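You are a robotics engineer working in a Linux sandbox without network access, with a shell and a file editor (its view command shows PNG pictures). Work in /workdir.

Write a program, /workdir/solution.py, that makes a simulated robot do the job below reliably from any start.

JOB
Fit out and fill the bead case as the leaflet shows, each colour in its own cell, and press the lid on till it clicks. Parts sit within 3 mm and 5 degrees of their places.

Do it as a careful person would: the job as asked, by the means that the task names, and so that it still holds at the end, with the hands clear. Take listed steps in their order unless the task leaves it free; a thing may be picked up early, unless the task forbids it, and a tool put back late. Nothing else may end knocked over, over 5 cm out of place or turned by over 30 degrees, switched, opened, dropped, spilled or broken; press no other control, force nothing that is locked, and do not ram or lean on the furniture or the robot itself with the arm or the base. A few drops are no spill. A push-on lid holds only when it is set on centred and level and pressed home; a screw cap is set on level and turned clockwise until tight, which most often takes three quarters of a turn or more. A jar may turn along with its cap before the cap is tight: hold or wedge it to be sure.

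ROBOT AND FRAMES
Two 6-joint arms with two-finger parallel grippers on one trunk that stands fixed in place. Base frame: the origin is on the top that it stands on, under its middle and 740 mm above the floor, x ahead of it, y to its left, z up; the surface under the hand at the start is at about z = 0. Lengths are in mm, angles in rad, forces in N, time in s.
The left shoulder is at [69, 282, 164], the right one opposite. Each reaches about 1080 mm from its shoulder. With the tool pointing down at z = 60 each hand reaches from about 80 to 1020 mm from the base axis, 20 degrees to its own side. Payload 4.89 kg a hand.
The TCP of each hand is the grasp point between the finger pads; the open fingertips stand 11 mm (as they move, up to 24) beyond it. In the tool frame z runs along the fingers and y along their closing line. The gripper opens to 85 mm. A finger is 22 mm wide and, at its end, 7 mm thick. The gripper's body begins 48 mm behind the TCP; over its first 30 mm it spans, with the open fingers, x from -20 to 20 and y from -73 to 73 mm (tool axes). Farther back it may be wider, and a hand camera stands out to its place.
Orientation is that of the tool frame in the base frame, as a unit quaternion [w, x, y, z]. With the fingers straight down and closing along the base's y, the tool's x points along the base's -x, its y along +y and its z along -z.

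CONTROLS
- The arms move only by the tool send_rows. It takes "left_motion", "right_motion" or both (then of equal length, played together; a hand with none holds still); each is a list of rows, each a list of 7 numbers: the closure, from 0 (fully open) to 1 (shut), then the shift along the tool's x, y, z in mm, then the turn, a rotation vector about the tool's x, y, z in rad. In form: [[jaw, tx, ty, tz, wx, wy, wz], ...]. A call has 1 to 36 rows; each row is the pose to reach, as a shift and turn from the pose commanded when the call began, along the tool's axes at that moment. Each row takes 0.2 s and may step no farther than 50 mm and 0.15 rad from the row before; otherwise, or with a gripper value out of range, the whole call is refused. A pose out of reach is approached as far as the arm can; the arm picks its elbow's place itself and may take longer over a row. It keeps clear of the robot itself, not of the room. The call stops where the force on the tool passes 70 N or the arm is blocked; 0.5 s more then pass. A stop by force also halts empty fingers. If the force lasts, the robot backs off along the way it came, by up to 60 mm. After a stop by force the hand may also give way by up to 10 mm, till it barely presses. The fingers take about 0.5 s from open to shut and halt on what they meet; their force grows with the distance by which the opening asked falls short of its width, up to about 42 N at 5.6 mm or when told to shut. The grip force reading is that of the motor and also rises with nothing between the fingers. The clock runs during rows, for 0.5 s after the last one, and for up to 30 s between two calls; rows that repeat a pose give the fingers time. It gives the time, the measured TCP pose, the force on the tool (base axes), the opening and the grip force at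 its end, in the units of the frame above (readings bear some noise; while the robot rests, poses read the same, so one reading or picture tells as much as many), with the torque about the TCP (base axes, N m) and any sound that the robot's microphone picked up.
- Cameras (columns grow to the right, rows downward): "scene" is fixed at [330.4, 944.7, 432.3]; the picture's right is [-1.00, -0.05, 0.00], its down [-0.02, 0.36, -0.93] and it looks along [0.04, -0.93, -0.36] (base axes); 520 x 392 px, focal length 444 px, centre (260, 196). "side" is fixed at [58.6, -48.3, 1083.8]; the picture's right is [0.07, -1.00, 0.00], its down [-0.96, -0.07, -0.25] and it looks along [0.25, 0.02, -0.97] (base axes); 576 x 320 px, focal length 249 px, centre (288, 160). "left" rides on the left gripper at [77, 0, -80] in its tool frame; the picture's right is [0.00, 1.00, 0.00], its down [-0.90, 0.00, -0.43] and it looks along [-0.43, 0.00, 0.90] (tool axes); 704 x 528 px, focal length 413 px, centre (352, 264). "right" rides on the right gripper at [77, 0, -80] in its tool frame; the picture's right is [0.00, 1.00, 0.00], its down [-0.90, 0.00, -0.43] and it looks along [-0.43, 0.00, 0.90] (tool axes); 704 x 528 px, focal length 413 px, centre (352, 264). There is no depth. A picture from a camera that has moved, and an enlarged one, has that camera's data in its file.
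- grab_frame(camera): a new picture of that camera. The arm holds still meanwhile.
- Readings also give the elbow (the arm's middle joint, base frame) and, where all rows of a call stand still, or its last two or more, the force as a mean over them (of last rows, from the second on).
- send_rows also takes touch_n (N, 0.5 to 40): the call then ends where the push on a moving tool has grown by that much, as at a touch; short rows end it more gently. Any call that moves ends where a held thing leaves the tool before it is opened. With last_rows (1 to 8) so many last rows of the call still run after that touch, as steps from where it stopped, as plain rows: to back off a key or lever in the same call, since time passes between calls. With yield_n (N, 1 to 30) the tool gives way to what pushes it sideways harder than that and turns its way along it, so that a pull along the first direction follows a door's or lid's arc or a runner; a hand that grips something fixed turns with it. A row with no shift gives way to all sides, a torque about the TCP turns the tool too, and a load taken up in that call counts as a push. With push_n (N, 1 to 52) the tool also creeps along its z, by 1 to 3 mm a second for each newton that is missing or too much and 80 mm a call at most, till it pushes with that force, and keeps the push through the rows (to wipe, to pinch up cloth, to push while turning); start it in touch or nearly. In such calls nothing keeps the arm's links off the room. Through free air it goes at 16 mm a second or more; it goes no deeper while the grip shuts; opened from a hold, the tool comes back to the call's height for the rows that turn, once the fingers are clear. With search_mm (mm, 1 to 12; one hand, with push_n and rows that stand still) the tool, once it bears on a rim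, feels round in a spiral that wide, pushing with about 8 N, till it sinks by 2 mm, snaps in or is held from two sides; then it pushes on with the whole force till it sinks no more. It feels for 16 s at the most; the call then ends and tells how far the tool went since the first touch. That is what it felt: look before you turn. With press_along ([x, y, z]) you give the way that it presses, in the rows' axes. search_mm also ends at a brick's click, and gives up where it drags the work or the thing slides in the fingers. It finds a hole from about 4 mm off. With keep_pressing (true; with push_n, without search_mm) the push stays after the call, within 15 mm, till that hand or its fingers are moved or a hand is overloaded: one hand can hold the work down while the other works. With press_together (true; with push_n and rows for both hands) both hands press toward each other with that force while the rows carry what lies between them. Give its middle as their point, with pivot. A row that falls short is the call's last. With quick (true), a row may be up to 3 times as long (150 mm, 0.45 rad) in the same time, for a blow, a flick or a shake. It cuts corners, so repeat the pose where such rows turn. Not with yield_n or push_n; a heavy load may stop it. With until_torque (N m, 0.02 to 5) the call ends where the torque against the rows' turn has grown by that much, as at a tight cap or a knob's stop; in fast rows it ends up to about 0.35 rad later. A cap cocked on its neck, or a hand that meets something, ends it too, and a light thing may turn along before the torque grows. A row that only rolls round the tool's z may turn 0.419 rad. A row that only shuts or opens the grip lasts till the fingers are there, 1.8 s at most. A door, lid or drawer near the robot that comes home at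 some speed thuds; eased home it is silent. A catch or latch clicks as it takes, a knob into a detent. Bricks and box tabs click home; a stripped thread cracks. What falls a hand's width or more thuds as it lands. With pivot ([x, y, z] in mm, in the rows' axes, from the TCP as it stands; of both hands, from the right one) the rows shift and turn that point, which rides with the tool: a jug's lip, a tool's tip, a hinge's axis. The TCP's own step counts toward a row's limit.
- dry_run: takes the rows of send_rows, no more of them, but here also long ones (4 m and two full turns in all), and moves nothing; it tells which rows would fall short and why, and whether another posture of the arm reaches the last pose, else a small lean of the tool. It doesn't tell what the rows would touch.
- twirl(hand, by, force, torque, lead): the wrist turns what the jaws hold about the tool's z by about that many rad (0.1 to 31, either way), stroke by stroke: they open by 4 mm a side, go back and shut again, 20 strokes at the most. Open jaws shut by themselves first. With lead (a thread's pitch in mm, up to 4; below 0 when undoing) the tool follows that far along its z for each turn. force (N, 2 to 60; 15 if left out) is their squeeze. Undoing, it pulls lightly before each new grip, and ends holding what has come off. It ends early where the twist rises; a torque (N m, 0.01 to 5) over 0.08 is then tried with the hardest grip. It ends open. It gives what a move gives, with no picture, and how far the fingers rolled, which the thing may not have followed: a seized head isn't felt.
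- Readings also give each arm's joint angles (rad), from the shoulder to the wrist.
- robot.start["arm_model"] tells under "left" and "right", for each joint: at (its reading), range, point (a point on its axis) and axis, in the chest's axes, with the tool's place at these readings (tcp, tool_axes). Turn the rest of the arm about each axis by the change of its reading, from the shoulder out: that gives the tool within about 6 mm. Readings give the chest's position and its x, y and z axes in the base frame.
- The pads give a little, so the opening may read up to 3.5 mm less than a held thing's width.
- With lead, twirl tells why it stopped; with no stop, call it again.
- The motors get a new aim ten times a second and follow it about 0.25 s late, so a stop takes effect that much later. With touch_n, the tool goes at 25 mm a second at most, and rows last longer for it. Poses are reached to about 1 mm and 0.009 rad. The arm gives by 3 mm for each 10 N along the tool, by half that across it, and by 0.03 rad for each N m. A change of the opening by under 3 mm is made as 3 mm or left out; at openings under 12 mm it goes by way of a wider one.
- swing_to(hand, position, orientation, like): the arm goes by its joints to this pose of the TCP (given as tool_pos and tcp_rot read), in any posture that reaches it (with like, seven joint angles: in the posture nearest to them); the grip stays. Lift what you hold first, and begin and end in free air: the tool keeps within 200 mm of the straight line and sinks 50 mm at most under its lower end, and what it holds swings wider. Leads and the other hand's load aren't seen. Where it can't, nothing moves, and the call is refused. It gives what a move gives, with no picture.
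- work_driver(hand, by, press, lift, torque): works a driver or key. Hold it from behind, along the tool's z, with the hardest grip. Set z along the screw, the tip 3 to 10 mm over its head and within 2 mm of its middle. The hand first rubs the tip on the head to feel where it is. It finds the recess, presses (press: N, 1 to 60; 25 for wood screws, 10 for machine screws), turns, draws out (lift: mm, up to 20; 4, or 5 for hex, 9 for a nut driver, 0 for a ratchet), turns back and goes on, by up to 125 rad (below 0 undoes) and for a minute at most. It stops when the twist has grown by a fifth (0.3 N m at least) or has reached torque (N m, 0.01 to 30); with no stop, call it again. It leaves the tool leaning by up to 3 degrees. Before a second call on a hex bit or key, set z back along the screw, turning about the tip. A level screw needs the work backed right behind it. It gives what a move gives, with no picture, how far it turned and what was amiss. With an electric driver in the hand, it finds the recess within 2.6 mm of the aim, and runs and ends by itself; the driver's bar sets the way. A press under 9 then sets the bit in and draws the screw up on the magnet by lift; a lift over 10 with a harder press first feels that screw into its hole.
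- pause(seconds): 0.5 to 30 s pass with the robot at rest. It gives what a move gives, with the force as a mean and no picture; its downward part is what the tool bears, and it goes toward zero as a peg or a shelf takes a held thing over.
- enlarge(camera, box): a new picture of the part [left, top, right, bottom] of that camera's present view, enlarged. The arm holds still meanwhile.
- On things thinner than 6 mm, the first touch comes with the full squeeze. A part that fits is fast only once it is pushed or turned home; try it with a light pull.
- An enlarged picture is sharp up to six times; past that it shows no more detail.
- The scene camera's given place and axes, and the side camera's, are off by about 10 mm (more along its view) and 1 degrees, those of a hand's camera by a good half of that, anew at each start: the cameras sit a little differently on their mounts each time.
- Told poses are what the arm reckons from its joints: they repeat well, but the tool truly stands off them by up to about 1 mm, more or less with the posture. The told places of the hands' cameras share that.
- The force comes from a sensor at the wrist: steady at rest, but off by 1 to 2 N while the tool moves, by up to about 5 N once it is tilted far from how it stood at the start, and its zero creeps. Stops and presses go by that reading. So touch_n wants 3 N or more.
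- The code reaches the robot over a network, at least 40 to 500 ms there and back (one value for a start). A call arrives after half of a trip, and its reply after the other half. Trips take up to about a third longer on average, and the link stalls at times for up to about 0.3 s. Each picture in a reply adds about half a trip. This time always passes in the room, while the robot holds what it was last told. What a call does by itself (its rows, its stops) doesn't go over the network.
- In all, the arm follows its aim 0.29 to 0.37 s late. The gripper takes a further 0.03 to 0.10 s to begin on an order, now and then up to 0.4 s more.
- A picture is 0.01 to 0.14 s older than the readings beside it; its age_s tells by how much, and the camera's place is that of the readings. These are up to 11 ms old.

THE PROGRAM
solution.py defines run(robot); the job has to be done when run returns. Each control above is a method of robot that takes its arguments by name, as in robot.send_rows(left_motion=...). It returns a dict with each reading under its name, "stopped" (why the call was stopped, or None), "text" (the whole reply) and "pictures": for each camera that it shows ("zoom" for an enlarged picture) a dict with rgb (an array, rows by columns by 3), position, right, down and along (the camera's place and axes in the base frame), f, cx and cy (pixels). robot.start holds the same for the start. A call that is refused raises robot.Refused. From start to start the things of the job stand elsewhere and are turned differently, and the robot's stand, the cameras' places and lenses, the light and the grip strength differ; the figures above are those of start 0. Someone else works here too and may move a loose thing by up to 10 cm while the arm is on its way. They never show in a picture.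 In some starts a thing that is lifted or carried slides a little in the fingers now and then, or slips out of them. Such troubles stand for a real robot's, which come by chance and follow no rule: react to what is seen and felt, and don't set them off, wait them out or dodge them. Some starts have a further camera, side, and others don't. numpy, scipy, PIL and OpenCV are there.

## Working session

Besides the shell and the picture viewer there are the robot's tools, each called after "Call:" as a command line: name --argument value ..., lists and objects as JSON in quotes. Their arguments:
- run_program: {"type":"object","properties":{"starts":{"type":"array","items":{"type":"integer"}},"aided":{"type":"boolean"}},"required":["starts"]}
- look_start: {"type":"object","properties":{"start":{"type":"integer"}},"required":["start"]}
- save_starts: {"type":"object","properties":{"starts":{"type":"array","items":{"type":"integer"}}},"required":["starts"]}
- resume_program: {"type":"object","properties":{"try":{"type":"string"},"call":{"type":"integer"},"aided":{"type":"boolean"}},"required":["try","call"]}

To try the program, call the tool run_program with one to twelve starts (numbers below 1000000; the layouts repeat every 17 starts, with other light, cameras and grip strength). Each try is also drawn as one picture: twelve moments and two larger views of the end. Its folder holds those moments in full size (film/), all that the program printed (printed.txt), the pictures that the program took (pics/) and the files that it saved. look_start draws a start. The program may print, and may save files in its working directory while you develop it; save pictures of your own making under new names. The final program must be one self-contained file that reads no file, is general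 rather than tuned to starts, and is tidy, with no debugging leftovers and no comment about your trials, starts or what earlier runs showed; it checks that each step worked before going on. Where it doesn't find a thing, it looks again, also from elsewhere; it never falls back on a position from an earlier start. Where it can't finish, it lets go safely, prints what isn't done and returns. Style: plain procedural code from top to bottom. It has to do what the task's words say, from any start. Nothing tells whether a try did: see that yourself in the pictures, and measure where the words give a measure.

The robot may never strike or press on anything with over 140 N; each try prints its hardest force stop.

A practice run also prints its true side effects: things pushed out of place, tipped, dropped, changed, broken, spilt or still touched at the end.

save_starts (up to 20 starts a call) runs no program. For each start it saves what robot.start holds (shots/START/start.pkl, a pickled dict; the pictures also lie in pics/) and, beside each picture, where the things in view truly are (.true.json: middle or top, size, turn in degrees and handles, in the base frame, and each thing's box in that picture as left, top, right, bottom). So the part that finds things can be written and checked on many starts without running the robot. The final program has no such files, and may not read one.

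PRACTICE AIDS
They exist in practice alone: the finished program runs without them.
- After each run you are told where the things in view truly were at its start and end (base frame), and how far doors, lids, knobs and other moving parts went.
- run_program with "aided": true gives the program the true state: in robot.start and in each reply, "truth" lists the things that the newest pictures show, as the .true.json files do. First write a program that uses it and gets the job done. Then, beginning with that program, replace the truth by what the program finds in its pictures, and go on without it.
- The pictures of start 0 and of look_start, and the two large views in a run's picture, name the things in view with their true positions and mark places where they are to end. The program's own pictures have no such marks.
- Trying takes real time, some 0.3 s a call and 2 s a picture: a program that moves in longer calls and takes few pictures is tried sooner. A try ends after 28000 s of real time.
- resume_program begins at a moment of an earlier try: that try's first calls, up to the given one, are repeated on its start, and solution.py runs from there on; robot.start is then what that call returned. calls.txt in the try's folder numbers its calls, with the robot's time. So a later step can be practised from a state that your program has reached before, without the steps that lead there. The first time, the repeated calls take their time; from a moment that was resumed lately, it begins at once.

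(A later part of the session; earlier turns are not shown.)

```bash
cd /workdir; wc -l src/*.py; cat src/60_job.py
```

```text
    81 src/10_head.py
   259 src/20_arm.py
    95 src/25_parts.py
   270 src/30_see.py
   303 src/40_find.py
   289 src/50_plan.py
   634 src/60_job.py
   231 src/aided_main.py
    46 src/dev_trace.py
    43 src/lab_drop.py
    40 src/lab_invert.py
    12 src/lab_pots.py
    24 src/lab_shift.py
    29 src/test_drop.py
  2356 total


# ---------------------------------------------------------------- looking

TABLE_MIDDLE, TABLE_SPAN = (280, 0), 520
SURVEY = [(400, 460, 340, 12), (440, 300, 340, 20), (440, 80, 340, 20), (300, 40, 340, 30), (330, 230, 330, 40),
          (340, 230, 190, 60)]
AROUND_CASE = [(0, 25, 300), (0, -15, 260), (-80, 0, 240), (-150, 5, 260), (-80, 35, 250), (70, 0, 240)]


def look(hand):
    reply = state["robot"].grab_frame(camera=hand)
    keep(hand, reply)
    return view_from(hand, reply["pictures"][hand], opening(hand))


def work_with(hand):
    if not park(OTHER[hand]):
        raise RuntimeError(f"the {OTHER[hand]} arm can't get out of the way")
    state["busy"] = hand


def hand_for(p):
    return state["busy"] if abs(p[1]) < 120 else "left" if p[1] > 0 else "right"


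def look_from(hand, poses):
    return [look(hand) for p in poses if travel(hand, p) is None]


def survey(hand):
    """Views of one hand's half of the table."""
    work_with(hand)
    state["jaw"][hand] = 85
    return look_from(hand, [pose(x, y * SIDE[hand], z, 0, pitch) for x, y, z, pitch in SURVEY])


def look_at(hand, p, distance, count):
    """Views of a place from this many sides."""
    views = []
    for poses in viewpoints(hand, p, distance):
        for q in poses[:3] if len(views) < count else ():
            stop = travel(hand, q)
            if stop is None:
                views.append(look(hand))
            if stop != "no way":
                break
    return views


def learn_the_table():
    """Calibrate both hands' cameras on the case and find the parts.  Returns whether the case was found."""
    views = []
    for hand in reversed(HANDS):
        wide = survey(hand)
        balance(wide)
        for guess in standing_seeds(views + wide, "case", TABLE_MIDDLE, TABLE_SPAN, 3):
            state["mount"][hand] = np.zeros(6)
            close = look_from(hand, [aim(guess + UP * 14, yaw * SIDE[hand], pitch, far) for yaw, pitch, far in AROUND_CASE])
            if len(close) >= 3:
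                case, support = calibrate(close + wide, calibrate(close, guess)[0])
                note("calibrated", hand, state["mount"][hand], support, case)
                if support > 0.55:
                    break
        else:
            return False
        views += wide + close
    state["leaflet"] = leaflet_foot(views)
    note("leaflet", state["leaflet"])
    things = state["things"]
    things["case"] = right_way_round(views, "case", case)
    for name in ["rack", *PLACES]:
        p = locate(views, name, TABLE_MIDDLE, TABLE_SPAN)
        note("found", name, p)
        if p is not None:
            things[name] = p
    order_dividers()
    return True


def order_dividers():
    """Number the dividers from the long ones' end of the rack on, so that each is taken with one side free."""
    things = state["things"]
    long, short = ([name for name in step if name in things] for step in STEPS[:2])
    if long and short:
        way = np.mean([things[name] for name in short], axis=0) - np.mean([things[name] for name in long], axis=0)
        for names in (long, short):
            things.update(zip(names, sorted((things[name] for name in names), key=lambda p: p[:2] @ way[:2])))


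def find_case(views, span=170):
    """Find the case anew in these views.  Returns whether it is found."""
    before = where("case")
    p = locate_case(views, before, span)
    note("CASE", before, p)
    if p is not None:
        state["things"]["case"] = pose(*p[:3], before[3] + wrap(p[3] - before[3], 180))
    return p is not None


def update_case(views, name="case", enough=0.55):
    """Fit the case anew.  Returns how far it has moved, or None if it isn't there."""
    before = where("case")
    p, support = fit(views, name, before, (4, 4, 0, 2, 0, 0), (14, 5, 3))
    note("case", p - before, support)
    if support < enough:
        return None
    state["things"]["case"] = p
    return apart(p, before) + 1.5 * abs(wrap(p[3] - before[3]))


def update_part(views, name):
    """Fit a resting part anew.  Returns how far it has moved, or None if it isn't there."""
    before = where(name)
    if kind_of(name) == "pot" and tilt(before) > 170:
        return 0.0
    p, support = fit(views, name, before, (4, 4, 0, 0 if kind_of(name) == "pot" else 2, 0, 0), (14, 5, 3))
    shift = to_local(before, p[:3])
    note("part", name, shift, wrap(p[3] - before[3]), support, off_truth(name, p))
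    if support < 0.4:
        return None
    if "divider" in name and len(views) == 1 and abs(shift[1]) < 2.5:
        # Seen edge on, a divider's ends are less sure than its sides.
        limit = np.array([1 if "long" in name else 0.2, 3, 3])
        p[:3] = to_world(before, np.clip(shift, -limit, limit))
    state["things"][name] = p
    return apart(p, before)


def refresh(views, place):
    """Fit the things about a place anew, since what fell there may have shifted them."""
    for name in state["things"]:
        if name not in state["seated"] and apart(where(name), place) < 170:
            if name != "case":
                update_part(views, name)
            elif "lid" in state["things"] and update_case(views) is None:
                find_case(views)


def sits_right(views, name):
    """Whether the part is seen in its place, a pot anywhere in its cell; if so it counts as seated there."""
    kind, place = kind_of(name), PLACES[name]
    doubt = (6, 6, 2, 0, 0, 0) if kind == "pot" else (2, 3, 2, 2, 2, 0) if len(views) > 1 else (3, 3, 0, 2, 0, 0)
    p, support = fit(views, name, compose(where("case"), place), doubt, (22, 8, 3) if kind == "pot" else (12, 5, 3))
    error = compose(inverse(compose(where("case"), place)), p)
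    note("SITS", name, error, support, off_place(name))
    if support < 0.35 or np.abs(error[:2]).max() > {"pot": 10, "lid": 6}.get(kind, 3.5) or np.abs(error[2:]).max() > 3.5:
        return False
    if kind == "long divider" and tilt(right_way_round(views, name, p)) > 90:
        return False
    state["seated"][name] = compose(place, error * [1, 1, 0, 0, 0, 0])
    return True


def look_closer(name, place, views):
    """Look for a part about a place, twice over and ever closer.  Returns whether it is found."""
    for distance, span in ((290, 230), (220, 70)):
        hand = hand_for(place)
        work_with(hand)
        state["jaw"][hand] = 85
        closer = look_at(hand, pose(place[0], place[1], 20, place[3]), distance, 4)
        refresh(closer, place)
        views = closer if len(closer) > 2 else views + closer
        place = locate_fallen(views, name, place, span) if views else None
        if place is None:
            return False
    note("FOUND", name, place, off_truth(name, place))
    state["things"][name] = place
    if name != "lid" and np.linalg.norm(place[:3] - to_world(where("case"), PLACES[name][:3])) < 12:
        sits_right(views, name)
    return True


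def search(name):
    """Find a part anew, first about where it was last known and then on the whole table.  Returns whether it is found."""
    state["seated"].pop(name, None)
    last = state["things"].pop(name, None)
    note("SEARCH", name, last)
    if last is not None and look_closer(name, last, []):
        return True
    views = survey(OTHER[state["busy"]]) + survey(OTHER[state["busy"]])
    for _ in range(3):
        place = locate_fallen(views, name, TABLE_MIDDLE, TABLE_SPAN, strictness=0.5)
        if place is None:
            break
        if look_closer(name, place, views):
            return True
        x, y, z = np.add(HALF[kind_of(name)], 8)
        blank_out(views, [to_world(place, block(x, y, -z, z))])
    return False


def examine(name):
    """Look at a short divider from both sides to see which of its ends is notched."""
    hand = hand_for(where(name))
    work_with(hand)
    views = look_at(hand, where(name), 190, 2)
    if not views or update_part(views, name) is None:
        return search(name)
    state["things"][name] = right_way_round(views, name, where(name))
    return True


# ---------------------------------------------------------------- taking and carrying

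def holds(hand, grasp):
    return abs(opening(hand) - grasp["width"]) < (1.7 if grasp["width"] < 5 else 3.5)


def set_load(hand, name, grasp):
    corners = to_local(grasp["pose"], frame_of(name))
    state["load"][hand], state["held"][hand] = np.c_[corners, np.zeros(len(corners))], (name, grasp)
    state["sag"][hand] = 2 if kind_of(name) == "pot" else 45 if grasp["use"] == "hand over" else 18
    state["things"].pop(name, None)


def unload(hand):
    """Count the hand as empty; the part is taken to be where the hand had it."""
    name, grasp = state["held"][hand]
    state["things"][name] = compose(state["at"][hand], inverse(grasp["pose"]))
    state["load"][hand], state["held"][hand] = np.zeros((0, 4)), None


def way_out(hand, p):
    """Poses that lead up from this one until the hand and its load are above everything on the table."""
    tops = [to_world(where(name), frame_of(name))[:, 2].max() for name in state["things"] if apart(where(name), p) < 400]
    height = max(tops + [52]) + 9
    for back in (0, 30, 60, 90):
        aside = backed_off(p + UP * 12, back)
        above = aside + UP * max(0, height - lowest(hand, aside))
        if clearance(hand, above) > min(12, clearance(hand, p) - 3):
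            break
    return [aside, above]


def withdraw(hand):
    """Take the empty hand out the way it came, and up."""
    back = backed_off(state["at"][hand], 30)
    move(hand, [back, *way_out(hand, back)], rest=1)


def recover(hand, name):
    """After a part has slipped from the fingers, let it come to rest and find it."""
    note("LOST", name, state["at"][hand])
    unload(hand)
    move(hand, way_out(hand, state["at"][hand]), rest=8)
    return search(name)


def drag(name):
    """Draw a part that leaves the fingers no room to where it does, and find it there.  Returns whether it is found."""
    lying = kind_of(name) not in ("pot", "lid") and abs(tilt(where(name)) - 90) < 45
    for hand, start, end in drags(name) if lying else ():
        work_with(hand)
        state["jaw"][hand] = 0
        start, end = unwound(hand, start), unwound(hand, end)
        note("DRAG", name, hand, start, end)
        if travel(hand, way_out(hand, start)[1]) is None and in_reach(hand, [start, end]):
            settle(hand, start + UP * 24)
            move(hand, [start - UP * 4], stride=3, touch_n=4)
            move(hand, [state["at"][hand]] * 6 + [state["at"][hand] + end - start], stride=4, push_n=3)
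            resync(hand)
            withdraw(hand)
            state["things"][name] = where(name) + (end - start) * [1, 1, 0, 0, 0, 0]
            return search(name)
    return False


def hover(name):
    """Bring a hand over the part, ready to take it.  Returns the hand and the grasp, or None."""
    for hand, grasp in choose_grasps(name):
        work_with(hand)
        at = unwound(hand, compose(where(name), grasp["pose"]))
        start = backed_off(at, 75)
        above = start if lowest(hand, start) > 60 else way_out(hand, start)[1]
        state["jaw"][hand] = grasp["wide"]
        if travel(hand, above) is None and in_reach(hand, [start, at, at + UP * 12]):
            note("grasp", name, hand, grasp["use"], grasp["wide"], at)
            return hand, grasp
    return None


def close_on(hand, name, grasp, sure):
    """Go in, checking on the way that the part is still there, and shut the fingers.  Returns whether they hold it."""
    def target():
        return unwound(hand, compose(where(name), grasp["pose"]))

    for back in (75, 28):
        if settle(hand, backed_off(target(), back)):
            return False
        moved = 0 if sure else update_part([look(hand)], name)
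        if moved is None or moved > 5:
            return False
    at = target()
    settle(hand, backed_off(at, 24))
    if grasp["depth"] < 1:
        # A divider that lies flat is taken with the fingertips brushing what it lies on; they reach out as they shut.
        if move(hand, [backed_off(at, -4)], stride=3, touch_n=4):
            move(hand, [backed_off(state["at"][hand], 1.2)])
    else:
        move(hand, [at], stride=8, touch_n=8)
    if to_local(at, measured(hand)[:3])[2] < 4:
        if not grip(hand, 0) and holds(hand, grasp):
            return True
        grip(hand, grasp["wide"])
    return False


def take(name):
    """Pick a part up.  Returns the hand and the grasp, or None."""
    sure = False
    for _ in range(5):
        choice, before = hover(name), where(name)
        if choice is None:
            return None
        hand, grasp = choice
        if close_on(hand, name, grasp, sure):
            set_load(hand, name, grasp)
            move(hand, [state["at"][hand] + UP * 12], stride=8) or move(hand, way_out(hand, state["at"][hand] - UP * 12), rest=1)
            if holds(hand, grasp):
                return hand, grasp
            found, sure = recover(hand, name), False
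        else:
            state["failed"].append((name, hand, grasp["use"]))
            withdraw(hand)
            found = search(name)
            # If the part is just where it was, the single close view has misled.
            sure = found and not sure and np.linalg.norm(where(name)[:3] - before[:3]) < 3
        if not found or name in state["seated"]:
            return None
    return None


def set_down(hand, name, grasp):
    """Put the held part on free table.  Returns whether it stands there."""
    for p in resting_options(hand, name, grasp) if holds(hand, grasp) else ():
        at = unwound(hand, compose(p, grasp["pose"]))
        note("REST", name, p, at)
        above = way_out(hand, at)[1]
        above[2] = max(above[2], min(state["at"][hand][2], above[2] + 30))
        if travel(hand, above) is None or not holds(hand, grasp):
            break
    else:
        at = state["at"][hand] - UP * (lowest(hand, state["at"][hand]) + state["sag"][hand])
    if holds(hand, grasp):
        move(hand, [at + UP * 14, at - UP * 10], stride=5, touch_n=4)
    kept = holds(hand, grasp)
    unload(hand)
    state["rested"].append((name, where(name)))
    grip(hand, grasp["width"] + 10)
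    withdraw(hand)
    standing = kept and "divider" not in name and tilt(where(name)) < 3 and where(name)[2] < HALF[kind_of(name)][2] + 3
    if standing:
        state["things"][name] = where(name) * [1, 1, 0, 1, 0, 0] + UP * HALF[kind_of(name)][2]
    return standing


def make_room(name):
    """Move the nearest loose pot or box that hems a part in.  Returns whether one was moved."""
    frame = to_world(where(name), frame_of(name))
    near = [(gaps(frame, other, where(other)).min(), other) for other in state["things"]
            if kind_of(other) in ("pot", "clip box") and other != name and other not in state["seated"]]
    for gap, other in sorted(near):
        held = take(other) if gap < 65 else None
        if held:
            set_down(held[0], other, held[1]) or search(other)
            return True
    return False


def swung(hand, name, grasp):
    """The grasp on a part's edges as the hand's own camera sees it, for the part may swing between the pads."""
    view, pads = look(hand), backed_off(measured(hand), -20)
    held = compose(inverse(pads), compose(measured(hand), inverse(grasp["pose"])))
    fits = [fit([view], name, compose(pads, compose(pose(0, 0, 0, 0, swing), held)), (3, 1, 4, 1, 8, 0), (22, 8, 3), pads)
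            for swing in (0, -10, 10, -20, 20, -30, 30)]
    p, support = max(fits, key=lambda entry: entry[1])
    note("SWUNG", compose(compose(inverse(pads), p), inverse(held)), support, off_truth(name, p))
    return {**grasp, "pose": compose(inverse(p), measured(hand))} if support > 0.45 else grasp


def hand_over(giver, name, grasp):
    """Pass a part that is held by its edges to the other hand.  Returns that hand and its grasp, or None."""
    taker = OTHER[giver]
    for p, other in meetings(giver, name, grasp):
        at = unwound(giver, compose(p, grasp["pose"]))
        note("MEET", p, at)
        if travel(giver, at) is None and holds(giver, grasp):
            settle(giver, at)
            grasp = swung(giver, name, grasp)
            set_load(giver, name, grasp)
            to = unwound(taker, compose(compose(measured(giver), inverse(grasp["pose"])), other["pose"]))
            points, radii = spheres_of(giver, at)
            state["shun"][taker] = [(point, point, radius) for point, radius in zip(points, radii)]
            state["jaw"][taker] = other["wide"]
            stop = travel(taker, backed_off(to, 120))
            state["shun"][taker] = []
            if not stop and holds(giver, grasp):
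                settle(taker, backed_off(to, 35))
                stop = move(taker, [to], stride=6, touch_n=6) or grip(taker, 0)
                if not stop and holds(taker, other):
                    unload(giver)
                    grip(giver, grasp["width"] + 16)
                    set_load(taker, name, other)
                    move(giver, [backed_off(at, 25)], stride=6)
                    move(giver, [backed_off(at, 140)])
                    work_with(taker)
                    return taker, {**other, "unsure": True}
                grip(taker, other["wide"])
                move(taker, [backed_off(to, 120)])
            work_with(giver)
        if not holds(giver, grasp):
            recover(giver, name)
            return None
    set_down(giver, name, grasp) or search(name)
    return None


# ---------------------------------------------------------------- putting in

def in_hand(view, hand, name, grasp):
    """The grasp as the hand's own camera sees it, and how far the part has slid out of the fingers.

    The part is then marked as being in the way of that view.
    """
    kind = kind_of(name)
    guess = compose(measured(hand), inverse(grasp["pose"]))
    doubt = (3, 3, 3, 0, 0, 0) if kind == "pot" else (2, 1, 3, 1, 2, 0)
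    p, support = fit([view], name, guess, doubt, (14, 5, 3))
    level, slide = state["at"][hand] * [0, 0, 0, 1, 0, 0], abs(p[2] - guess[2])
    error = np.r_[to_local(level, p[:3] - guess[:3])[:2], 0, wrap(p[3] - guess[3]), 0, 0] * (support > 0.5)
    note("in hand", to_local(level, p[:3] - guess[:3]), wrap(p[3:] - guess[3:]), support, off_truth(name, guess))
    limit = (5, 2, 0, 0, 0, 0) if kind == "pot" else (3, 1.5, 0, 1, 0, 0)
    error = np.clip(error, np.negative(limit), limit)
    if kind != "pot" and not grasp.get("unsure"):
        # Along a long part this view is no surer than those by which it was taken.
        error[0] *= 0.4
    p = guess + np.r_[to_world(level, error[:3]), error[3:]]
    if kind != "lid":
        x, y, z = HALF[kind]
        blank_out([view], [to_world(p, drum(x, -z, z) if kind == "pot" else block(x, y, -z, z))])
    return compose(inverse(p), measured(hand)), slide


def line_up(hand, name, grasp, goal, height):
    """Bring the held part over its goal by sight.  Returns the hand's pose at the goal, or None."""
    def target(held):
        return unwound(hand, compose(compose(where("case"), goal), held))

    enough = 0.82
    for _ in range(5):
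        above = target(grasp["pose"]) + UP * height
        if travel(hand, compose(above, pose(-20, 0, 0)) * [1, 1, 0, 1, 1, 1] + UP * (above[2] + 4)) or not holds(hand, grasp):
            return None
        view = look(hand)
        held, slide = in_hand(view, hand, name, grasp)
        if slide > 6 and kind_of(name) != "pot" and state["jams"].count(name) < 2:
            return None
        before = where("case")
        moved = update_case([view], "veiled case" if name == "lid" else "case", enough)
        if name == "lid" and moved is not None and moved < 2.5:
            state["things"]["case"] = before
        if moved is None:
            work_with(OTHER[hand])
            views, enough = look_at(OTHER[hand], before, 330, 3), 0.55
            find_case(views) or find_case(views + survey(OTHER[hand]), 300)
            work_with(hand)
        elif moved < 5:
            at = target(held)
            return at if settle(hand, at + UP * height) is None else None
    return None


def lower(hand, name, at):
    """Lower the held part into its place.  Returns whether it got there."""
    kind = kind_of(name)
    if kind == "lid":
        return press_lid(hand, at)
    if kind == "clip box":
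        # The channel is too narrow for the fingers, which stop just above the case's rim.
        at = at + UP * (53.5 + tip_reach(20) - at[2])
        move(hand, [at], stride=4, touch_n=5)
        return measured(hand)[2] - at[2] < 3
    move(hand, [at - UP * 2.5], stride=4, touch_n=5 if kind == "pot" else 10)
    note("lowered", measured(hand)[2] - at[2])
    return measured(hand)[2] - at[2] < 9


def press_lid(hand, at):
    """Set the lid on and press it down by steps.  Returns whether it clicked."""
    move(hand, [at - UP * 3], stride=2, touch_n=5)
    note("lid touch", measured(hand)[2] - at[2])
    for _ in range(18):
        heard = state["reply"]["text"]
        if "snap" in heard or "click" in heard:
            eased = at + UP * min(measured(hand)[2] - at[2] - 0.3, -0.5)
            move(hand, [state["at"][hand] - UP * 2, eased])
            return True
        if state["reply"][hand + "_contact_force"][2] > 36:
            break
        move(hand, [state["at"][hand] - UP * 2], rest=1)
    return False


def check(hand, name):
    """Rise from the part just let go and look at it.  Returns whether it sits in its place."""
    kind = kind_of(name)
    move(hand, [state["at"][hand] + UP * 12], stride=4)
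    move(hand, [state["at"][hand] + UP * 45])
    state["jaw"][hand] = 60
    move(hand, [compose(state["at"][hand], pose(-20, 0, 0)) * [1, 1, 1, 1, 0, 0] + UP * 30], rest=1)
    views = [look(hand)]
    if "divider" in kind:
        views += look_at(hand, compose(where("case"), PLACES[name]), 210, 1)
    if kind != "lid":
        update_case(views)
    return sits_right(views, name)


def centre(hand, name, beyond):
    """Push a pot with the inside of one finger to this far beyond the middle of its cell.  Returns whether it was pushed."""
    error = state["seated"][name][:2] - PLACES[name][:2]
    goal, options = compose(where("case"), PLACES[name]), []
    for axis in np.flatnonzero(np.abs(error) > 1.2):
        way = -np.sign(error[axis]) * np.eye(6)[axis]
        for wide in range(41, 80, 3):
            for yaw in (90 - 90 * axis, -90 - 90 * axis):
                end = pose(*(error * (1 - np.abs(way[:2]))), 16 + tip_reach(wide), yaw) + way * (wide / 2 - 16.7 + beyond)
                path = [unwound(hand, compose(goal, end - way * run)) for run in (abs(error[axis]) + beyond + 2.5, 0, 2)]
                gap = min(free_space(to_world(p, finger_points(wide, wide)), name).min() for p in path)
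                if gap > 0.5 and effort(hand, path[0]) < np.inf:
                    options.append((effort(hand, path[0]) - 10 * min(gap, 4) - 20 * abs(error[axis]), wide, path))
    if not options or np.linalg.norm(error) < 1.8:
        return False
    _, state["jaw"][hand], (start, end, back) = min(options, key=lambda option: option[0])
    if travel(hand, start + UP * 40) or settle(hand, start + UP * 16):
        return False
    move(hand, [start], stride=4, touch_n=4) or move(hand, [end, end, end, back], stride=1.5)
    return True


def put_in(hand, name, grasp):
    """Put the held part in its place and let go.  Returns whether it got there.

    One that won't go down has likely shifted in the fingers, so it is set down to be taken anew;
    later tries are aimed a little to either side.
    """
    kind, jams = kind_of(name), state["jams"].count(name)
    height = (15 if kind == "lid" else 57) + state["sag"][hand]
    along, across = [(0, 0), (0, 0), (2, 0), (-2, 0), (0, 0), (0, 1.5), (0, -1.5)][jams % 7]
    held = {**grasp, "unsure": True} if jams % 7 == 1 else grasp
    if kind == "short divider" and jams % 7 == 4:
        # Its notched end may have been mistaken.
        held = {**grasp, "pose": compose(pose(0, 0, 0, 180), grasp["pose"])}
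    cost, goal = best_goal(hand, name, held)
    at = line_up(hand, name, held, compose(goal, pose(along, across, 0)), height) if cost < np.inf else None
    home = at is not None and lower(hand, name, at)
    if not holds(hand, grasp):
        recover(hand, name)
        return False
    if not home:
        note("JAM", name, at is None)
        state["jams"].append(name)
        if at is not None:
            move(hand, [at + UP * (height + 25)], stride=10)
        set_down(hand, name, grasp)
        search(name)
        return False
    unload(hand)
    grip(hand, {"pot": 37.5, "clip box": 24.5, "lid": 40}.get(kind, 14))
    if kind == "pot" and PLACES[name][1] > 0:
        move(hand, [state["at"][hand] + np.r_[axes(where("case")) @ [0, 3, 3], 0, 0, 0]], stride=1.5)
    return True


def fit_in(name, again):
    """Take one part, put it in its place and see that it sits there."""
    note("==", name)
    if again or name not in state["things"]:
        search(name)
    elif kind_of(name) == "short divider" and tilt(where(name)) < 1:
        examine(name)
    for _ in range(8):
        if name not in state["things"] or name in state["seated"]:
            break
        held = take(name)
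        if held is None:
            if again and name in state["things"] and name not in state["seated"] and (drag(name) or make_room(name)):
                continue
            break
        if held[1]["use"] == "hand over":
            held = hand_over(held[0], name, held[1])
        if held and held[1]["use"] == "set down":
            set_down(held[0], name, held[1]) or search(name)
        elif held and put_in(held[0], name, held[1]):
            check(held[0], name) or search(name)
    for beyond in (-0.4, 0.3, 1.0):
        if kind_of(name) == "pot" and name in state["seated"] and centre(state["busy"], name, beyond):
            check(state["busy"], name) or search(name)


def do_the_job():
    for hand in HANDS:
        move(hand, [state["at"][hand] * [1, 1, 0, 1, 1, 1] + UP * 345])
    for hand in HANDS:
        park(hand)
    if not learn_the_table():
        return
    for step in STEPS:
        for attempt in range(4):
            for name in step:
                if name not in state["seated"]:
                    fit_in(name, attempt > 0)
        if any(name not in state["seated"] for name in step):
            return


def run(robot):
    state.update(robot=robot, reply=robot.start, busy="right", leaflet=(520, 0), things={}, seated={}, gain={},
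                 failed=[], jams=[], rested=[])
    for key, value in (("jaw", 85), ("mount", np.zeros(6)), ("load", np.zeros((0, 4))), ("sag", 0), ("held", None), ("shun", [])):
        state[key] = dict.fromkeys(HANDS, value)
    state["commanded"] = {hand: measured(hand) for hand in HANDS}
    state["at"] = {hand: measured(hand) * [1, 1, 1, 0, 0, 0] for hand in HANDS}
    try:
        do_the_job()
    except (robot.Refused, RuntimeError) as trouble:
        print("Giving up:", trouble)
    for hand in sorted(HANDS, key=lambda hand: hand != state["busy"]):
        if state["held"][hand]:
            set_down(hand, *state["held"][hand])
        park(hand)
    missing = [name for name, place in PLACES.items() if name not in state["seated"] or apart(state["seated"][name], place) > 3.5]
    print("Not in place: " + ", ".join(missing) if missing else "The case is filled and its lid is on.")
```

```bash
cd /workdir; ls runs/031_start87 runs/031_start87/film; ls runs/031_start87/pics | tail -100 | tr '\n' ' '; grep -n "green" runs/031_start87/printed.txt | head -30
```

```text
runs/031_start87:
cal.pkl
calls.txt
film
film.png
log.pkl
pics
printed.txt
solution.py
trace.txt

runs/031_start87/film:
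00_0s.png
01_38s.png
02_91s.png
03_151s.png
04_254s.png
05_356s.png
06_562s.png
07_776s.png
08_961s.png
09_1125s.png
10_1396s.png
11_1584s.png
793_left.json 793_left.png 799_right.json 799_right.png 802_right.json 802_right.png 805_right.json 805_right.png 808_right.json 808_right.png 811_right.json 811_right.png 814_right.json 814_right.png 820_left.json 820_left.png 823_left.json 823_left.png 826_left.json 826_left.png 829_left.json 829_left.png 832_left.json 832_left.png 835_left.json 835_left.png 838_left.json 838_left.png 842_left.json 842_left.png 845_left.json 845_left.png 850_left.json 850_left.png 853_left.json 853_left.png 857_left.json 857_left.png 860_left.json 860_left.png 864_left.json 864_left.png 882_left.json 882_left.png 886_left.json 886_left.png 889_left.json 889_left.png 893_left.json 893_left.png 896_left.json 896_left.png 900_left.json 900_left.png 903_left.json 903_left.png 907_left.json 907_left.png 914_left.json 914_left.png 919_left.json 919_left.png 923_left.json 923_left.png 931_left.json 931_left.png 935_left.json 935_left.png 940_right.json 940_right.png 943_right.json 943_right.png 946_right.json 946_right.png 949_right.json 949_right.png 952_right.json 952_right.png 955_right.json 955_right.png 961_left.json 961_left.png 964_left.json 964_left.png 967_left.json 967_left.png 970_left.json 970_left.png 973_left.json 973_left.png 976_left.json 976_left.png 980_left.json 980_left.png 984_left.json 984_left.png 987_left.json 987_left.png 991_left.json 991_left.png 1:Not in place: green pot, teal pot, blue pot, purple pot, pink pot, clip box, lid
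```

```bash
cd /workdir; cat src/20_arm.py; cat src/dev_trace.py; cat src/lab_shift.py
```

```text
# ---------------------------------------------------------------- reach

# Spheres that enclose a hand, in the axes of its pose: x, y, z, radius.
HAND_SPHERES = np.array([[0, 44, 0, 17], [0, -44, 0, 17], [0, 54, 45, 25], [0, -54, 45, 25], [0, 0, 90, 53],
                         [0, 0, 130, 53], [0, 0, 180, 42], [0, 0, 242, 53], [-82, 0, 102, 22]], float)
LEAFLET_TOP, LEAFLET_HALF = 250.0, 212.0
MAST = [([33, 0, 0], [-2, 0, 78], 33), ([4, 0, 100], [-104, 0, 500], 15)]


def arm_posture(hand, p):
    """Inverse kinematics of the elbow-up arm: its joint angles and joint places, or None."""
    side, turn = SIDE[hand], axes(p)
    base = np.array([60.0, 420.0 * side, 164.0])
    wrist = p[:3] + 242 * turn[:, 2]
    span = apart(wrist, base)
    if span < 140:
        return None
    heading = np.arctan2(wrist[1] - base[1], wrist[0] - base[0]) + side * np.arcsin(134 / span)
    ahead = np.array([np.cos(heading), np.sin(heading), 0])
    across = np.array([-ahead[1], ahead[0], 0])
    link = np.cross(across, turn[:, 2])
    bend = np.linalg.norm(link)
    if bend < 0.3:
        return None
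    link /= bend
    middle = wrist - 100 * link
    inner = middle + 127 * side * across
    out, rise = (inner - base) @ ahead, inner[2] - base[2]
    cos_elbow = (out ** 2 + rise ** 2 - 425 ** 2 - 392 ** 2) / (2 * 425 * 392)
    if abs(cos_elbow) > 0.98:
        return None
    elbow = np.arccos(cos_elbow)
    shoulder = np.arctan2(out, rise) - np.arctan2(392 * np.sin(elbow), 425 + 392 * cos_elbow)
    nod = shoulder + elbow + np.arctan2(link[2], link @ ahead)
    spin = np.arctan2(np.cross(link, turn[:, 0]) @ turn[:, 2], link @ turn[:, 0])
    if elbow > 2.84 or shoulder < -1.6 or not -1.1 < nod < 4.7 or abs(spin) > 3.0:
        return None
    inward = -side * across
    upper = 425 * (np.sin(shoulder) * ahead + [0, 0, np.cos(shoulder)])
    links = [(base * [1, 1, 0], base + [0, 0, 8], 95), (base, base + 139 * inward, 85),
             (base + 138 * inward, base + 138 * inward + upper, 55)]
    return {"yaw": np.degrees(heading + spin), "wrist": [middle, inner], "links": links}


def distance_to_segment(points, a, b):
    a, b = np.asarray(a, float), np.asarray(b, float)
    share = np.clip((points - a) @ (b - a) / max((b - a) @ (b - a), 1e-9), 0, 1)
    return np.linalg.norm(points - a - share[:, None] * (b - a), axis=1)


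def spheres_of(hand, p, width=85):
    """The middles and the radii of spheres that enclose the hand, open this wide, and what it holds."""
    spheres = np.vstack([HAND_SPHERES, state["load"][hand]])
    spheres[:2, 1] *= (width + 30) / 115
    return to_world(p, spheres[:, :3]), spheres[:, 3]


def clearance(hand, p):
    """The least gap between the hand and the robot's own body, with the other arm parked."""
    arm = arm_posture(hand, p)
    if arm is None:
        return -100.0
    points, radii = spheres_of(hand, p)
    points, radii = np.vstack([points, arm["wrist"]]), np.r_[radii, 53, 53]
    links = arm["links"] + PARKED_LINKS[OTHER[hand]] + MAST + state["shun"][hand]
    return float(min((distance_to_segment(points, a, b) - radius - radii).min() for a, b, radius in links))


def leaflet_gaps(points):
    """How far each point lies from the leaflet, which leans back at the table's far side, its neighbours and the wall."""
    (foot, middle), (x, y, z) = state["leaflet"], np.moveaxis(points, -1, 0)
    beside = np.minimum(np.abs(y - middle) - LEAFLET_HALF - 8, 480 - np.abs(y))
    return np.minimum(np.maximum.reduce([(foot - x) * 0.8 + z * 0.6, z - LEAFLET_TOP, beside]), foot + 190 - x)


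def room(hand, p, width=85):
    """The least gap between the hand and the leaflets."""
    points, radii = spheres_of(hand, p, width)
    return float((leaflet_gaps(points) - radii).min())


def lowest(hand, p):
    """The height of the lowest point of the hand and of what it holds, should that sag in the fingers."""
    points, radii = spheres_of(hand, p)
    radii[len(HAND_SPHERES):] += state["sag"][hand]
    return float(min((points[:, 2] - radii).min(), to_world(p, [0, 0, -19])[2] - 10))


def parked(hand):
    return pose(400, 480 * SIDE[hand], 340)


PARKED_LINKS = {hand: arm_posture(hand, parked(hand))["links"] for hand in HANDS}


def unwound(hand, p):
    """The same pose with the yaw counted the way the wrist has to turn to it."""
    arm = arm_posture(hand, p)
    p = np.array(p, float)
    if arm is not None:
        p[3] = arm["yaw"] + wrap(p[3] - arm["yaw"])
    return p


def steps(start, poses, stride=40.0):
    """Poses along the way, close enough together to be rows."""
    out = []
    for goal in poses:
        change = goal - start
        count = int(max(np.linalg.norm(change[:3]) / stride, np.abs(change[3:]).sum() / 7.5)) + 1
        out += [start + change * (i + 1) / count for i in range(count)]
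        start = goal
    return out


def routes(hand, start, goal):
    """Ways to the goal that go no lower than their lower end, the plainest of the clear ones first."""
    level = max(start[2], goal[2])
    ways = [[goal]]
    for x, y, z in ((330, 150, level), (330, 150, level + 70), (400, 250, level + 40), (280, 30, level + 40),
                    (380, 100, max(level, 260))):
        at = [x, y * SIDE[hand], z]
        leave, arrive = np.r_[at, start[3:]], np.r_[at, goal[3:]]
        ways += [[(leave + arrive) / 2, goal], [leave, arrive, goal],
                 [leave, leave * [1, 1, 1, 1, 0, 0], arrive * [1, 1, 1, 1, 0, 0], arrive, goal]]
    needs = [(measure, min(enough, measure(hand, start) - 4, measure(hand, goal) - 4))
             for measure, enough in ((clearance, 15), (room, 20), (lowest, 58))]
    rest = []
    for way in ways:
        path = steps(start, way)
        lack = max(need - min(measure(hand, p) for p in path) for measure, need in needs)
        if lack <= 0:
            yield way
        else:
            rest.append((lack, way))
    for lack, way in sorted(rest, key=lambda entry: entry[0])[:3]:
        if lack < 20:
            yield way


# ---------------------------------------------------------------- motion

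def measured(hand):
    reply = state["reply"]
    w, x, y, z = reply[hand + "_tcp_rot"]
    return pose_of(reply[hand + "_tool_pos"], Rotation.from_quat([x, y, z, w]).as_matrix() @ DOWN)


def opening(hand):
    return state["reply"][hand + "_opening"]


def rows_for(hand, poses):
    """Rows that take the hand from the pose now commanded through these poses."""
    origin = state["commanded"][hand]
    tool = axes(origin) @ DOWN
    closure = float(np.clip(1 - state["jaw"][hand] / 85, 0, 1))
    rows, last = [], np.zeros(3)
    for p in poses:
        turn = Rotation.from_matrix(tool.T @ axes(p) @ DOWN).as_rotvec()
        long_way = turn * (1 - 2 * np.pi / max(np.linalg.norm(turn), 1e-9))
        last = long_way if np.linalg.norm(long_way - last) < np.linalg.norm(turn - last) and turn.any() else turn
        rows.append([closure, *((p[:3] - origin[:3]) @ tool), *last])
    return rows


def batches(start, poses):
    """Split a row of poses into calls that are short enough and turn by less than half a turn."""
    batch = []
    for p in poses:
        if len(batch) == 36 or (batch and np.abs(p[3:] - start[3:]).sum() > 160):
            yield batch
            start, batch = batch[-1], []
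        batch.append(p)
    yield batch


def resync(hand):
    """Take the pose where the hand stands as the commanded one."""
    now = measured(hand)
    now[3] = state["at"][hand][3] + wrap(now[3] - state["at"][hand][3])
    state["commanded"][hand] = state["at"][hand] = now


def move(hand, poses, stride=30.0, rest=0, **options):
    """Go straight through the poses.  Returns why the hand stopped early, or None."""
    path = steps(state["at"][hand], poses, stride)
    for batch in batches(state["at"][hand], path + path[-1:] * rest):
        reply = state["reply"] = state["robot"].send_rows(**{hand + "_motion": rows_for(hand, batch)}, **options)
        trace("move", hand, batch[-1], reply)
        line = steps(state["at"][hand], batch, 0.3) if "on the row's line" in reply["text"] else batch[-1:]
        misses = [np.linalg.norm(p[:3] - measured(hand)[:3]) for p in line]
        state["at"][hand] = state["commanded"][hand] = line[int(np.argmin(misses))]
        short = "out of reach" in reply["text"] or min(misses) > 15
        if short or "is now the measured" in reply["text"]:
            resync(hand)
            state["commanded"][OTHER[hand]] = measured(OTHER[hand])
        if short or reply["stopped"]:
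            return reply["stopped"] or "out of reach"
    return None


def settle(hand, goal):
    """Go to a pose in free air and take out what the arm falls short of it."""
    stop = move(hand, [goal], rest=1)
    for _ in range(2):
        error = compose(inverse(goal), measured(hand))
        if np.linalg.norm(state["reply"][hand + "_contact_force"]) > 14:
            return "something is in the way"
        if stop or (np.abs(error[:3]).max() < 0.55 and np.abs(error[3:]).max() < 0.35):
            break
        state["commanded"][hand] = measured(hand)
        stop = move(hand, [goal], rest=1)
    return stop


def in_reach(hand, poses):
    """Ask the robot whether it could go through these poses."""
    path = steps(state["at"][hand], poses, 60.0)
    picks = np.unique(np.linspace(0, len(path) - 1, min(len(path), 36)).round().astype(int))
    try:
        reply = state["robot"].dry_run(**{hand + "_motion": rows_for(hand, [path[i] for i in picks])})
    except state["robot"].Refused as refusal:
        note("DRY refused", refusal)
        return False
    if "short" in reply["text"]:
        note("DRY", state["at"][hand], poses[-1], reply["text"][reply["text"].find("("):][:160])
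    return "short" not in reply["text"]


def travel(hand, goal):
    """Go through free air to a pose above the things on the table.  Returns why not, or None."""
    goal = unwound(hand, goal)
    for way in islice(routes(hand, state["at"][hand], goal), 5):
        if in_reach(hand, way):
            return move(hand, way, rest=1)
    return "no way"


def grip(hand, width):
    state["jaw"][hand] = width
    return move(hand, [state["at"][hand]], rest=2)


def park(hand):
    """Take a hand out of the other one's way.  Returns whether it is."""
    def there():
        return np.linalg.norm(measured(hand)[:3] - parked(hand)[:3]) < 20

    for _ in range(3):
        if there():
            break
        rise = 200 - state["at"][hand][2]
        if rise > 0 and clearance(hand, state["at"][hand] + UP * rise) > 10:
            move(hand, [state["at"][hand] + UP * rise])
        if travel(hand, parked(hand)) == "no way":
            move(hand, [(state["at"][hand] * 3 + parked(hand)) / 4], stride=10)
    return there()

# ---- development only
import pickle, traceback
LOG = [0]; TRUTH = []
_f = None
def note(*a):
    global _f
    if _f is None:
        _f = open("trace.txt", "w")
    print(*[np.round(x, 1).tolist() if isinstance(x, np.ndarray) else (round(float(x), 2) if isinstance(x, (float, np.floating)) else x) for x in a], file=_f, flush=True)
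def _truth(reply):
    t = reply.get("truth"); t = t["things"] if isinstance(t, dict) else t
    if t: TRUTH[:] = t
def trace(kind, hand, p, reply):
    extra = [l for l in reply["text"].split("\n") if not l.startswith(("left_", "right_", "left j", "right j", "chest", "time_s"))]
    note("   ", reply["time_s"], hand[0], p, "err", measured(hand)[:3] - p[:3], "F", reply[hand + "_contact_force"], "op", reply[hand + "_opening"], reply[hand + "_grasp_force"], *extra)
def keep(hand, reply):
    import inspect
    _truth(reply); picture = reply["pictures"][hand]
    tag = ">".join(f.function for f in inspect.stack(0)[2:7] if f.function not in ("<listcomp>", "<genexpr>", "fit_in", "do_the_job", "run", "_run"))
    ok, png = cv2.imencode(".png", picture["rgb"][..., ::-1], [cv2.IMWRITE_PNG_COMPRESSION, 1])
    entry = (dict(tag=tag, hand=hand, pic={k: v for k, v in picture.items() if k != "rgb"}, png=png, truth=reply.get("truth"),
                    read={k: v for k, v in state["reply"].items() if k not in ("pictures", "truth", "text")},
                    things={k: where(k) for k in state["things"]}, seated=dict(state["seated"])))
    with open("log.pkl", "ab") as f: pickle.dump(entry, f)
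    pickle.dump({k: state[k] for k in ("mount", "gain", "leaflet")}, open("cal.pkl", "wb"))
    note("  pic", LOG[0], tag, hand); LOG[0] += 1
def _nearest(name, p):
    n = {"pot": "bead pot", "case": "bead case", "lid": "case lid"}.get(kind_of(name), kind_of(name))
    c = [t for t in TRUTH if t["name"] == n]
    return min(c, key=lambda t: np.linalg.norm(np.array(t["centre"]) - p[:3])) if c else None
def off_truth(name, p):
    t = _nearest(name, p)
    return "" if t is None else f"| true {np.round(to_local(p * [1,1,1,1,0,0], t['centre']), 1).tolist()} yaw {wrap(t['yaw'] - p[3], 180):.1f} tilt {t['tilt']}"
def off_place(name):
    c = _nearest("case", np.zeros(3))
    if c is None: return ""
    c = pose(*c["centre"], c["yaw"]); c[:3] = to_world(c, [0, .5, 0]); p = compose(c, PLACES[name]); t = _nearest(name, p)
    return "" if t is None else f"| true {np.round(to_local(p, t['centre']), 1).tolist()} yaw {wrap(t['yaw'] - p[3], 180):.1f} tilt {t['tilt']}"
_run = run
def run(robot):
    try:
        _run(robot)
    except Exception:
        traceback.print_exc(); note(traceback.format_exc())
    import resource, time; note("RSS", resource.getrusage(0).ru_maxrss // 1000, "CPU", time.process_time())

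# ---- shift lab: makes the believed places wrong, as if the things had been moved
import random
LABS = {}
_fit_in2 = fit_in
def shift(names):
    rng, T = LABS["rng"], state["things"]; c = T[names[0]]
    for _ in range(300):
        d, a = rng.choice([rng.uniform(8, 40), rng.uniform(30, 100), rng.uniform(30, 100)]), rng.uniform(0, 6.3)
        c2 = c + pose(d * np.cos(a), d * np.sin(a), 0, rng.uniform(-20, 20))
        new = {n: compose(c2, compose(inverse(c), T[n])) for n in names}
        f = np.vstack([to_world(p, frame_of(n)) for n, p in new.items()])
        if free_space(f, *names, *state["seated"]).min() > 12 and f[:, 0].min() > 70 and np.abs(f[:, 1]).max() < 430:
            T.update(new); note("SHIFT", names[0], c2 - c); return
def fit_in(name, again):
    if len(state["jams"]) > 5 or state["reply"]["time_s"] > 2800: raise RuntimeError("lab limit")
    rng = LABS.setdefault("rng", random.Random(int(abs(where("case")[0]) * 1000)))
    if not again and name in state["things"]:
        if "divider" in name:
            if rng.random() < 0.35 and "rack" in state["things"]:
                shift(["rack"] + [n for n in state["things"] if "divider" in n and n not in state["seated"] and gaps(where(n)[None, :3] - [0, 0, 10], "rack", where("rack"))[0] < 0])
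        elif rng.random() < (0.15 if "pot" in name else 0.7): shift([name])
        if rng.random() < (0.12 if "pot" in name else 0.5 if name in ("lid", "clip box") else 0.25): shift(["case"])
    _fit_in2(name, again)
```

```bash
cd /workdir; grep -n "LOST green" -B22 -A22 runs/031_start87/trace.txt | cut -c1-330; grep -n "green\|floor" runs/031_start87/calls.txt | head
```

```text
621-REST green pot [180.0, -180.0, 21.0, 15.0, -0.0, 0.0] [180.0, -176.5, 46.5, -90.0, -20.0, 0.0]
622-    991.9 r [180.0, -176.5, 109.5, -90.0, -20.0, 0.0] err [-0.5, -0.2, -0.4] F [1.1, 0.7, 0.1] op 33.2 26.2
623-    995.7 r [180.0, -176.5, 36.5, -90.0, -20.0, 0.0] err [0.1, 0.0, 9.6] F [2.3, 0.9, 1.2] op 33.2 26.6 stopped in row 15 (right hand): the force on the tool changed by as much as was asked; the commanded pose now lies on the row's line, as far along as the tool got
624-    997.4 r [180.0, -176.5, 46.1, -90.0, -20.0, 0.0] err [0.1, -0.1, -0.0] F [2.2, 0.6, 0.0] op 42.8 0.1
625-    999.1 r [180.0, -166.3, 88.9, -90.0, -20.0, 0.0] err [0.2, -0.1, -0.2] F [2.1, 0.9, -1.0] op 42.8 0.1
626-    1005.2 r [180.0, -180.0, 131.7, 30.0, 0.0, 0.0] err [-0.3, -1.0, -0.7] F [1.2, 0.5, -0.7] op 52.1 0.2
627-grasp green pot right put in 52 [180.0, -180.0, 56.7, 30.0, -0.0, 0.0]
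628-    1006.8 r [180.0, -180.0, 131.7, 30.0, 0.0, 0.0] err [-0.3, -1.0, -0.7] F [1.4, 0.6, -0.5] op 52.1 0.0
629-    1008.1 r [180.0, -180.0, 131.7, 30.0, 0.0, 0.0] err [-0.3, 0.0, 0.2] F [1.4, 0.7, -0.5] op 52.1 0.0
630-  pic 112 close_on>take right
631-part green pot [0.4, -1.1, 0.0] 0.0 1.0 | true [-1.0, -0.8, 0.0] yaw -3.0 tilt 0
632-    1010.1 r [180.7, -181.0, 84.7, 30.0, 0.0, 0.0] err [-0.0, 0.5, 0.6] F [1.3, 0.8, 0.3] op 52.1 0.1
633-    1011.4 r [180.7, -181.0, 84.7, 30.0, 0.0, 0.0] err [-0.1, 0.6, -0.5] F [1.4, 0.5, 0.5] op 52.1 0.0
634-    1012.7 r [180.7, -181.0, 84.7, 30.0, 0.0, 0.0] err [0.1, -0.6, 0.5] F [1.8, 0.5, 0.3] op 52.1 0.1
635-  pic 113 close_on>take right
636-part green pot [-0.4, -0.1, 0.0] 0.0 0.98 | true [-0.6, -0.7, 0.0] yaw -3.0 tilt 0
637-    1014.5 r [180.4, -181.1, 80.7, 30.0, 0.0, 0.0] err [0.1, -0.5, 0.5] F [1.4, 0.7, 0.2] op 52.1 0.1
638-    1016.4 r [180.4, -181.1, 56.7, 30.0, 0.0, 0.0] err [-0.5, -0.2, 0.3] F [1.3, 0.3, 0.6] op 52.1 0.1
639-    1018.1 r [180.4, -181.1, 56.7, 30.0, 0.0, 0.0] err [0.1, -0.1, 0.6] F [1.7, 0.1, 0.7] op 34.0 26.4
640-    1019.4 r [180.4, -181.1, 68.7, 30.0, 0.0, 0.0] err [0.0, -0.4, -0.1] F [1.0, 0.8, -0.8] op 33.6 27.1
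641-    1021.2 r [180.4, -181.1, 119.7, 30.0, 0.0, 0.0] err [0.1, -0.4, 0.0] F [1.3, 0.5, -0.5] op 33.6 27.1
642-    1023.1 r [343.4, -39.2, 125.6, 94.4, -0.0, -10.0] err [-94.4, -82.6, -3.6] F [0.9, 0.7, -0.2] op 0.0 19.4 stopped in row 5 (right hand): the held thing left the tool; the commanded pose is now the measured one
643:LOST green pot [249.0, -121.8, 122.0, 56.9, 0.4, -4.2]
644-    1026.0 r [249.0, -121.8, 146.6, 56.9, 0.4, -4.2] err [0.0, -0.3, -0.1] F [1.3, 0.3, -0.7] op 0.0 19.2 heard: thud
645-SEARCH green pot [251.0, -123.5, 86.4, 41.9, -0.7, -4.2]
646-    1030.0 r [291.1, -168.1, 211.5, 131.9, -15.0, 0.0] err [-0.0, -0.7, -0.4] F [0.4, 0.2, -0.4] op 85.3 0.1
647-  pic 114 look_at>look_closer>search>recover>put_in right
648-    1036.1 r [220.6, -89.5, 211.5, -26.5, -15.0, 0.0] err [0.2, -0.2, 0.3] F [1.7, 0.5, -0.7] op 85.3 0.1
649-    1037.8 r [210.9, -78.8, 211.5, -48.1, -15.0, 0.0] err [-0.0, -0.3, 0.5] F [2.1, 0.8, -0.5] op 85.3 0.0
650-  pic 115 look_at>look_closer>search>recover>put_in right
651-    1042.3 r [206.3, -163.5, 211.5, 41.9, -15.0, 0.0] err [0.3, -0.2, -0.0] F [0.8, 1.1, -0.4] op 85.3 0.0
652-  pic 116 look_at>look_closer>search>recover>put_in right
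653-    1046.1 r [369.7, -17.0, 141.9, 41.9, 55.0, 0.0] err [-0.2, -0.0, 0.6] F [3.3, -0.2, 0.4] op 85.3 0.0
654-  pic 117 look_at>look_closer>search>recover>put_in right
655-part lid [0.4, -0.3, 0.0] 0.03 0.77 | true [-1.3, 0.1, 0.0] yaw 0.5 tilt 0
656-fallen green pot 0.03 [452.7, -57.1, 78.4, 90.0, 45.0, 0.0]
657-upturned 0.0 None
658-    1048.6 r [369.7, -17.0, 200.0, 41.9, 55.0, 0.0] err [0.5, -0.1, 0.7] F [2.9, -0.1, -0.6] op 85.3 0.1
659-    1053.4 r [400.0, -480.0, 340.0, 0.0, 0.0, 0.0] err [-0.3, -0.5, -0.2] F [1.7, 1.0, 0.0] op 85.3 0.0
660-    1055.2 l [400.0, 460.0, 340.0, -0.0, 12.0, 0.0] err [-0.3, 0.0, 0.5] F [-0.3, 0.1, 0.4] op 85.3 0.0
661-  pic 118 look_from>survey>search>recover>put_in left
662-    1058.2 l [440.0, 300.0, 340.0, -0.0, 20.0, 0.0] err [0.1, 0.0, -0.3] F [-0.7, 0.2, 0.2] op 85.3 0.1
663-  pic 119 look_from>survey>search>recover>put_in left
664-    1061.6 l [440.0, 80.0, 340.0, -0.0, 20.0, 0.0] err [0.6, -0.1, 0.4] F [-0.6, 0.2, 0.9] op 85.3 0.0
665-  pic 120 look_from>survey>search>recover>put_in left
```

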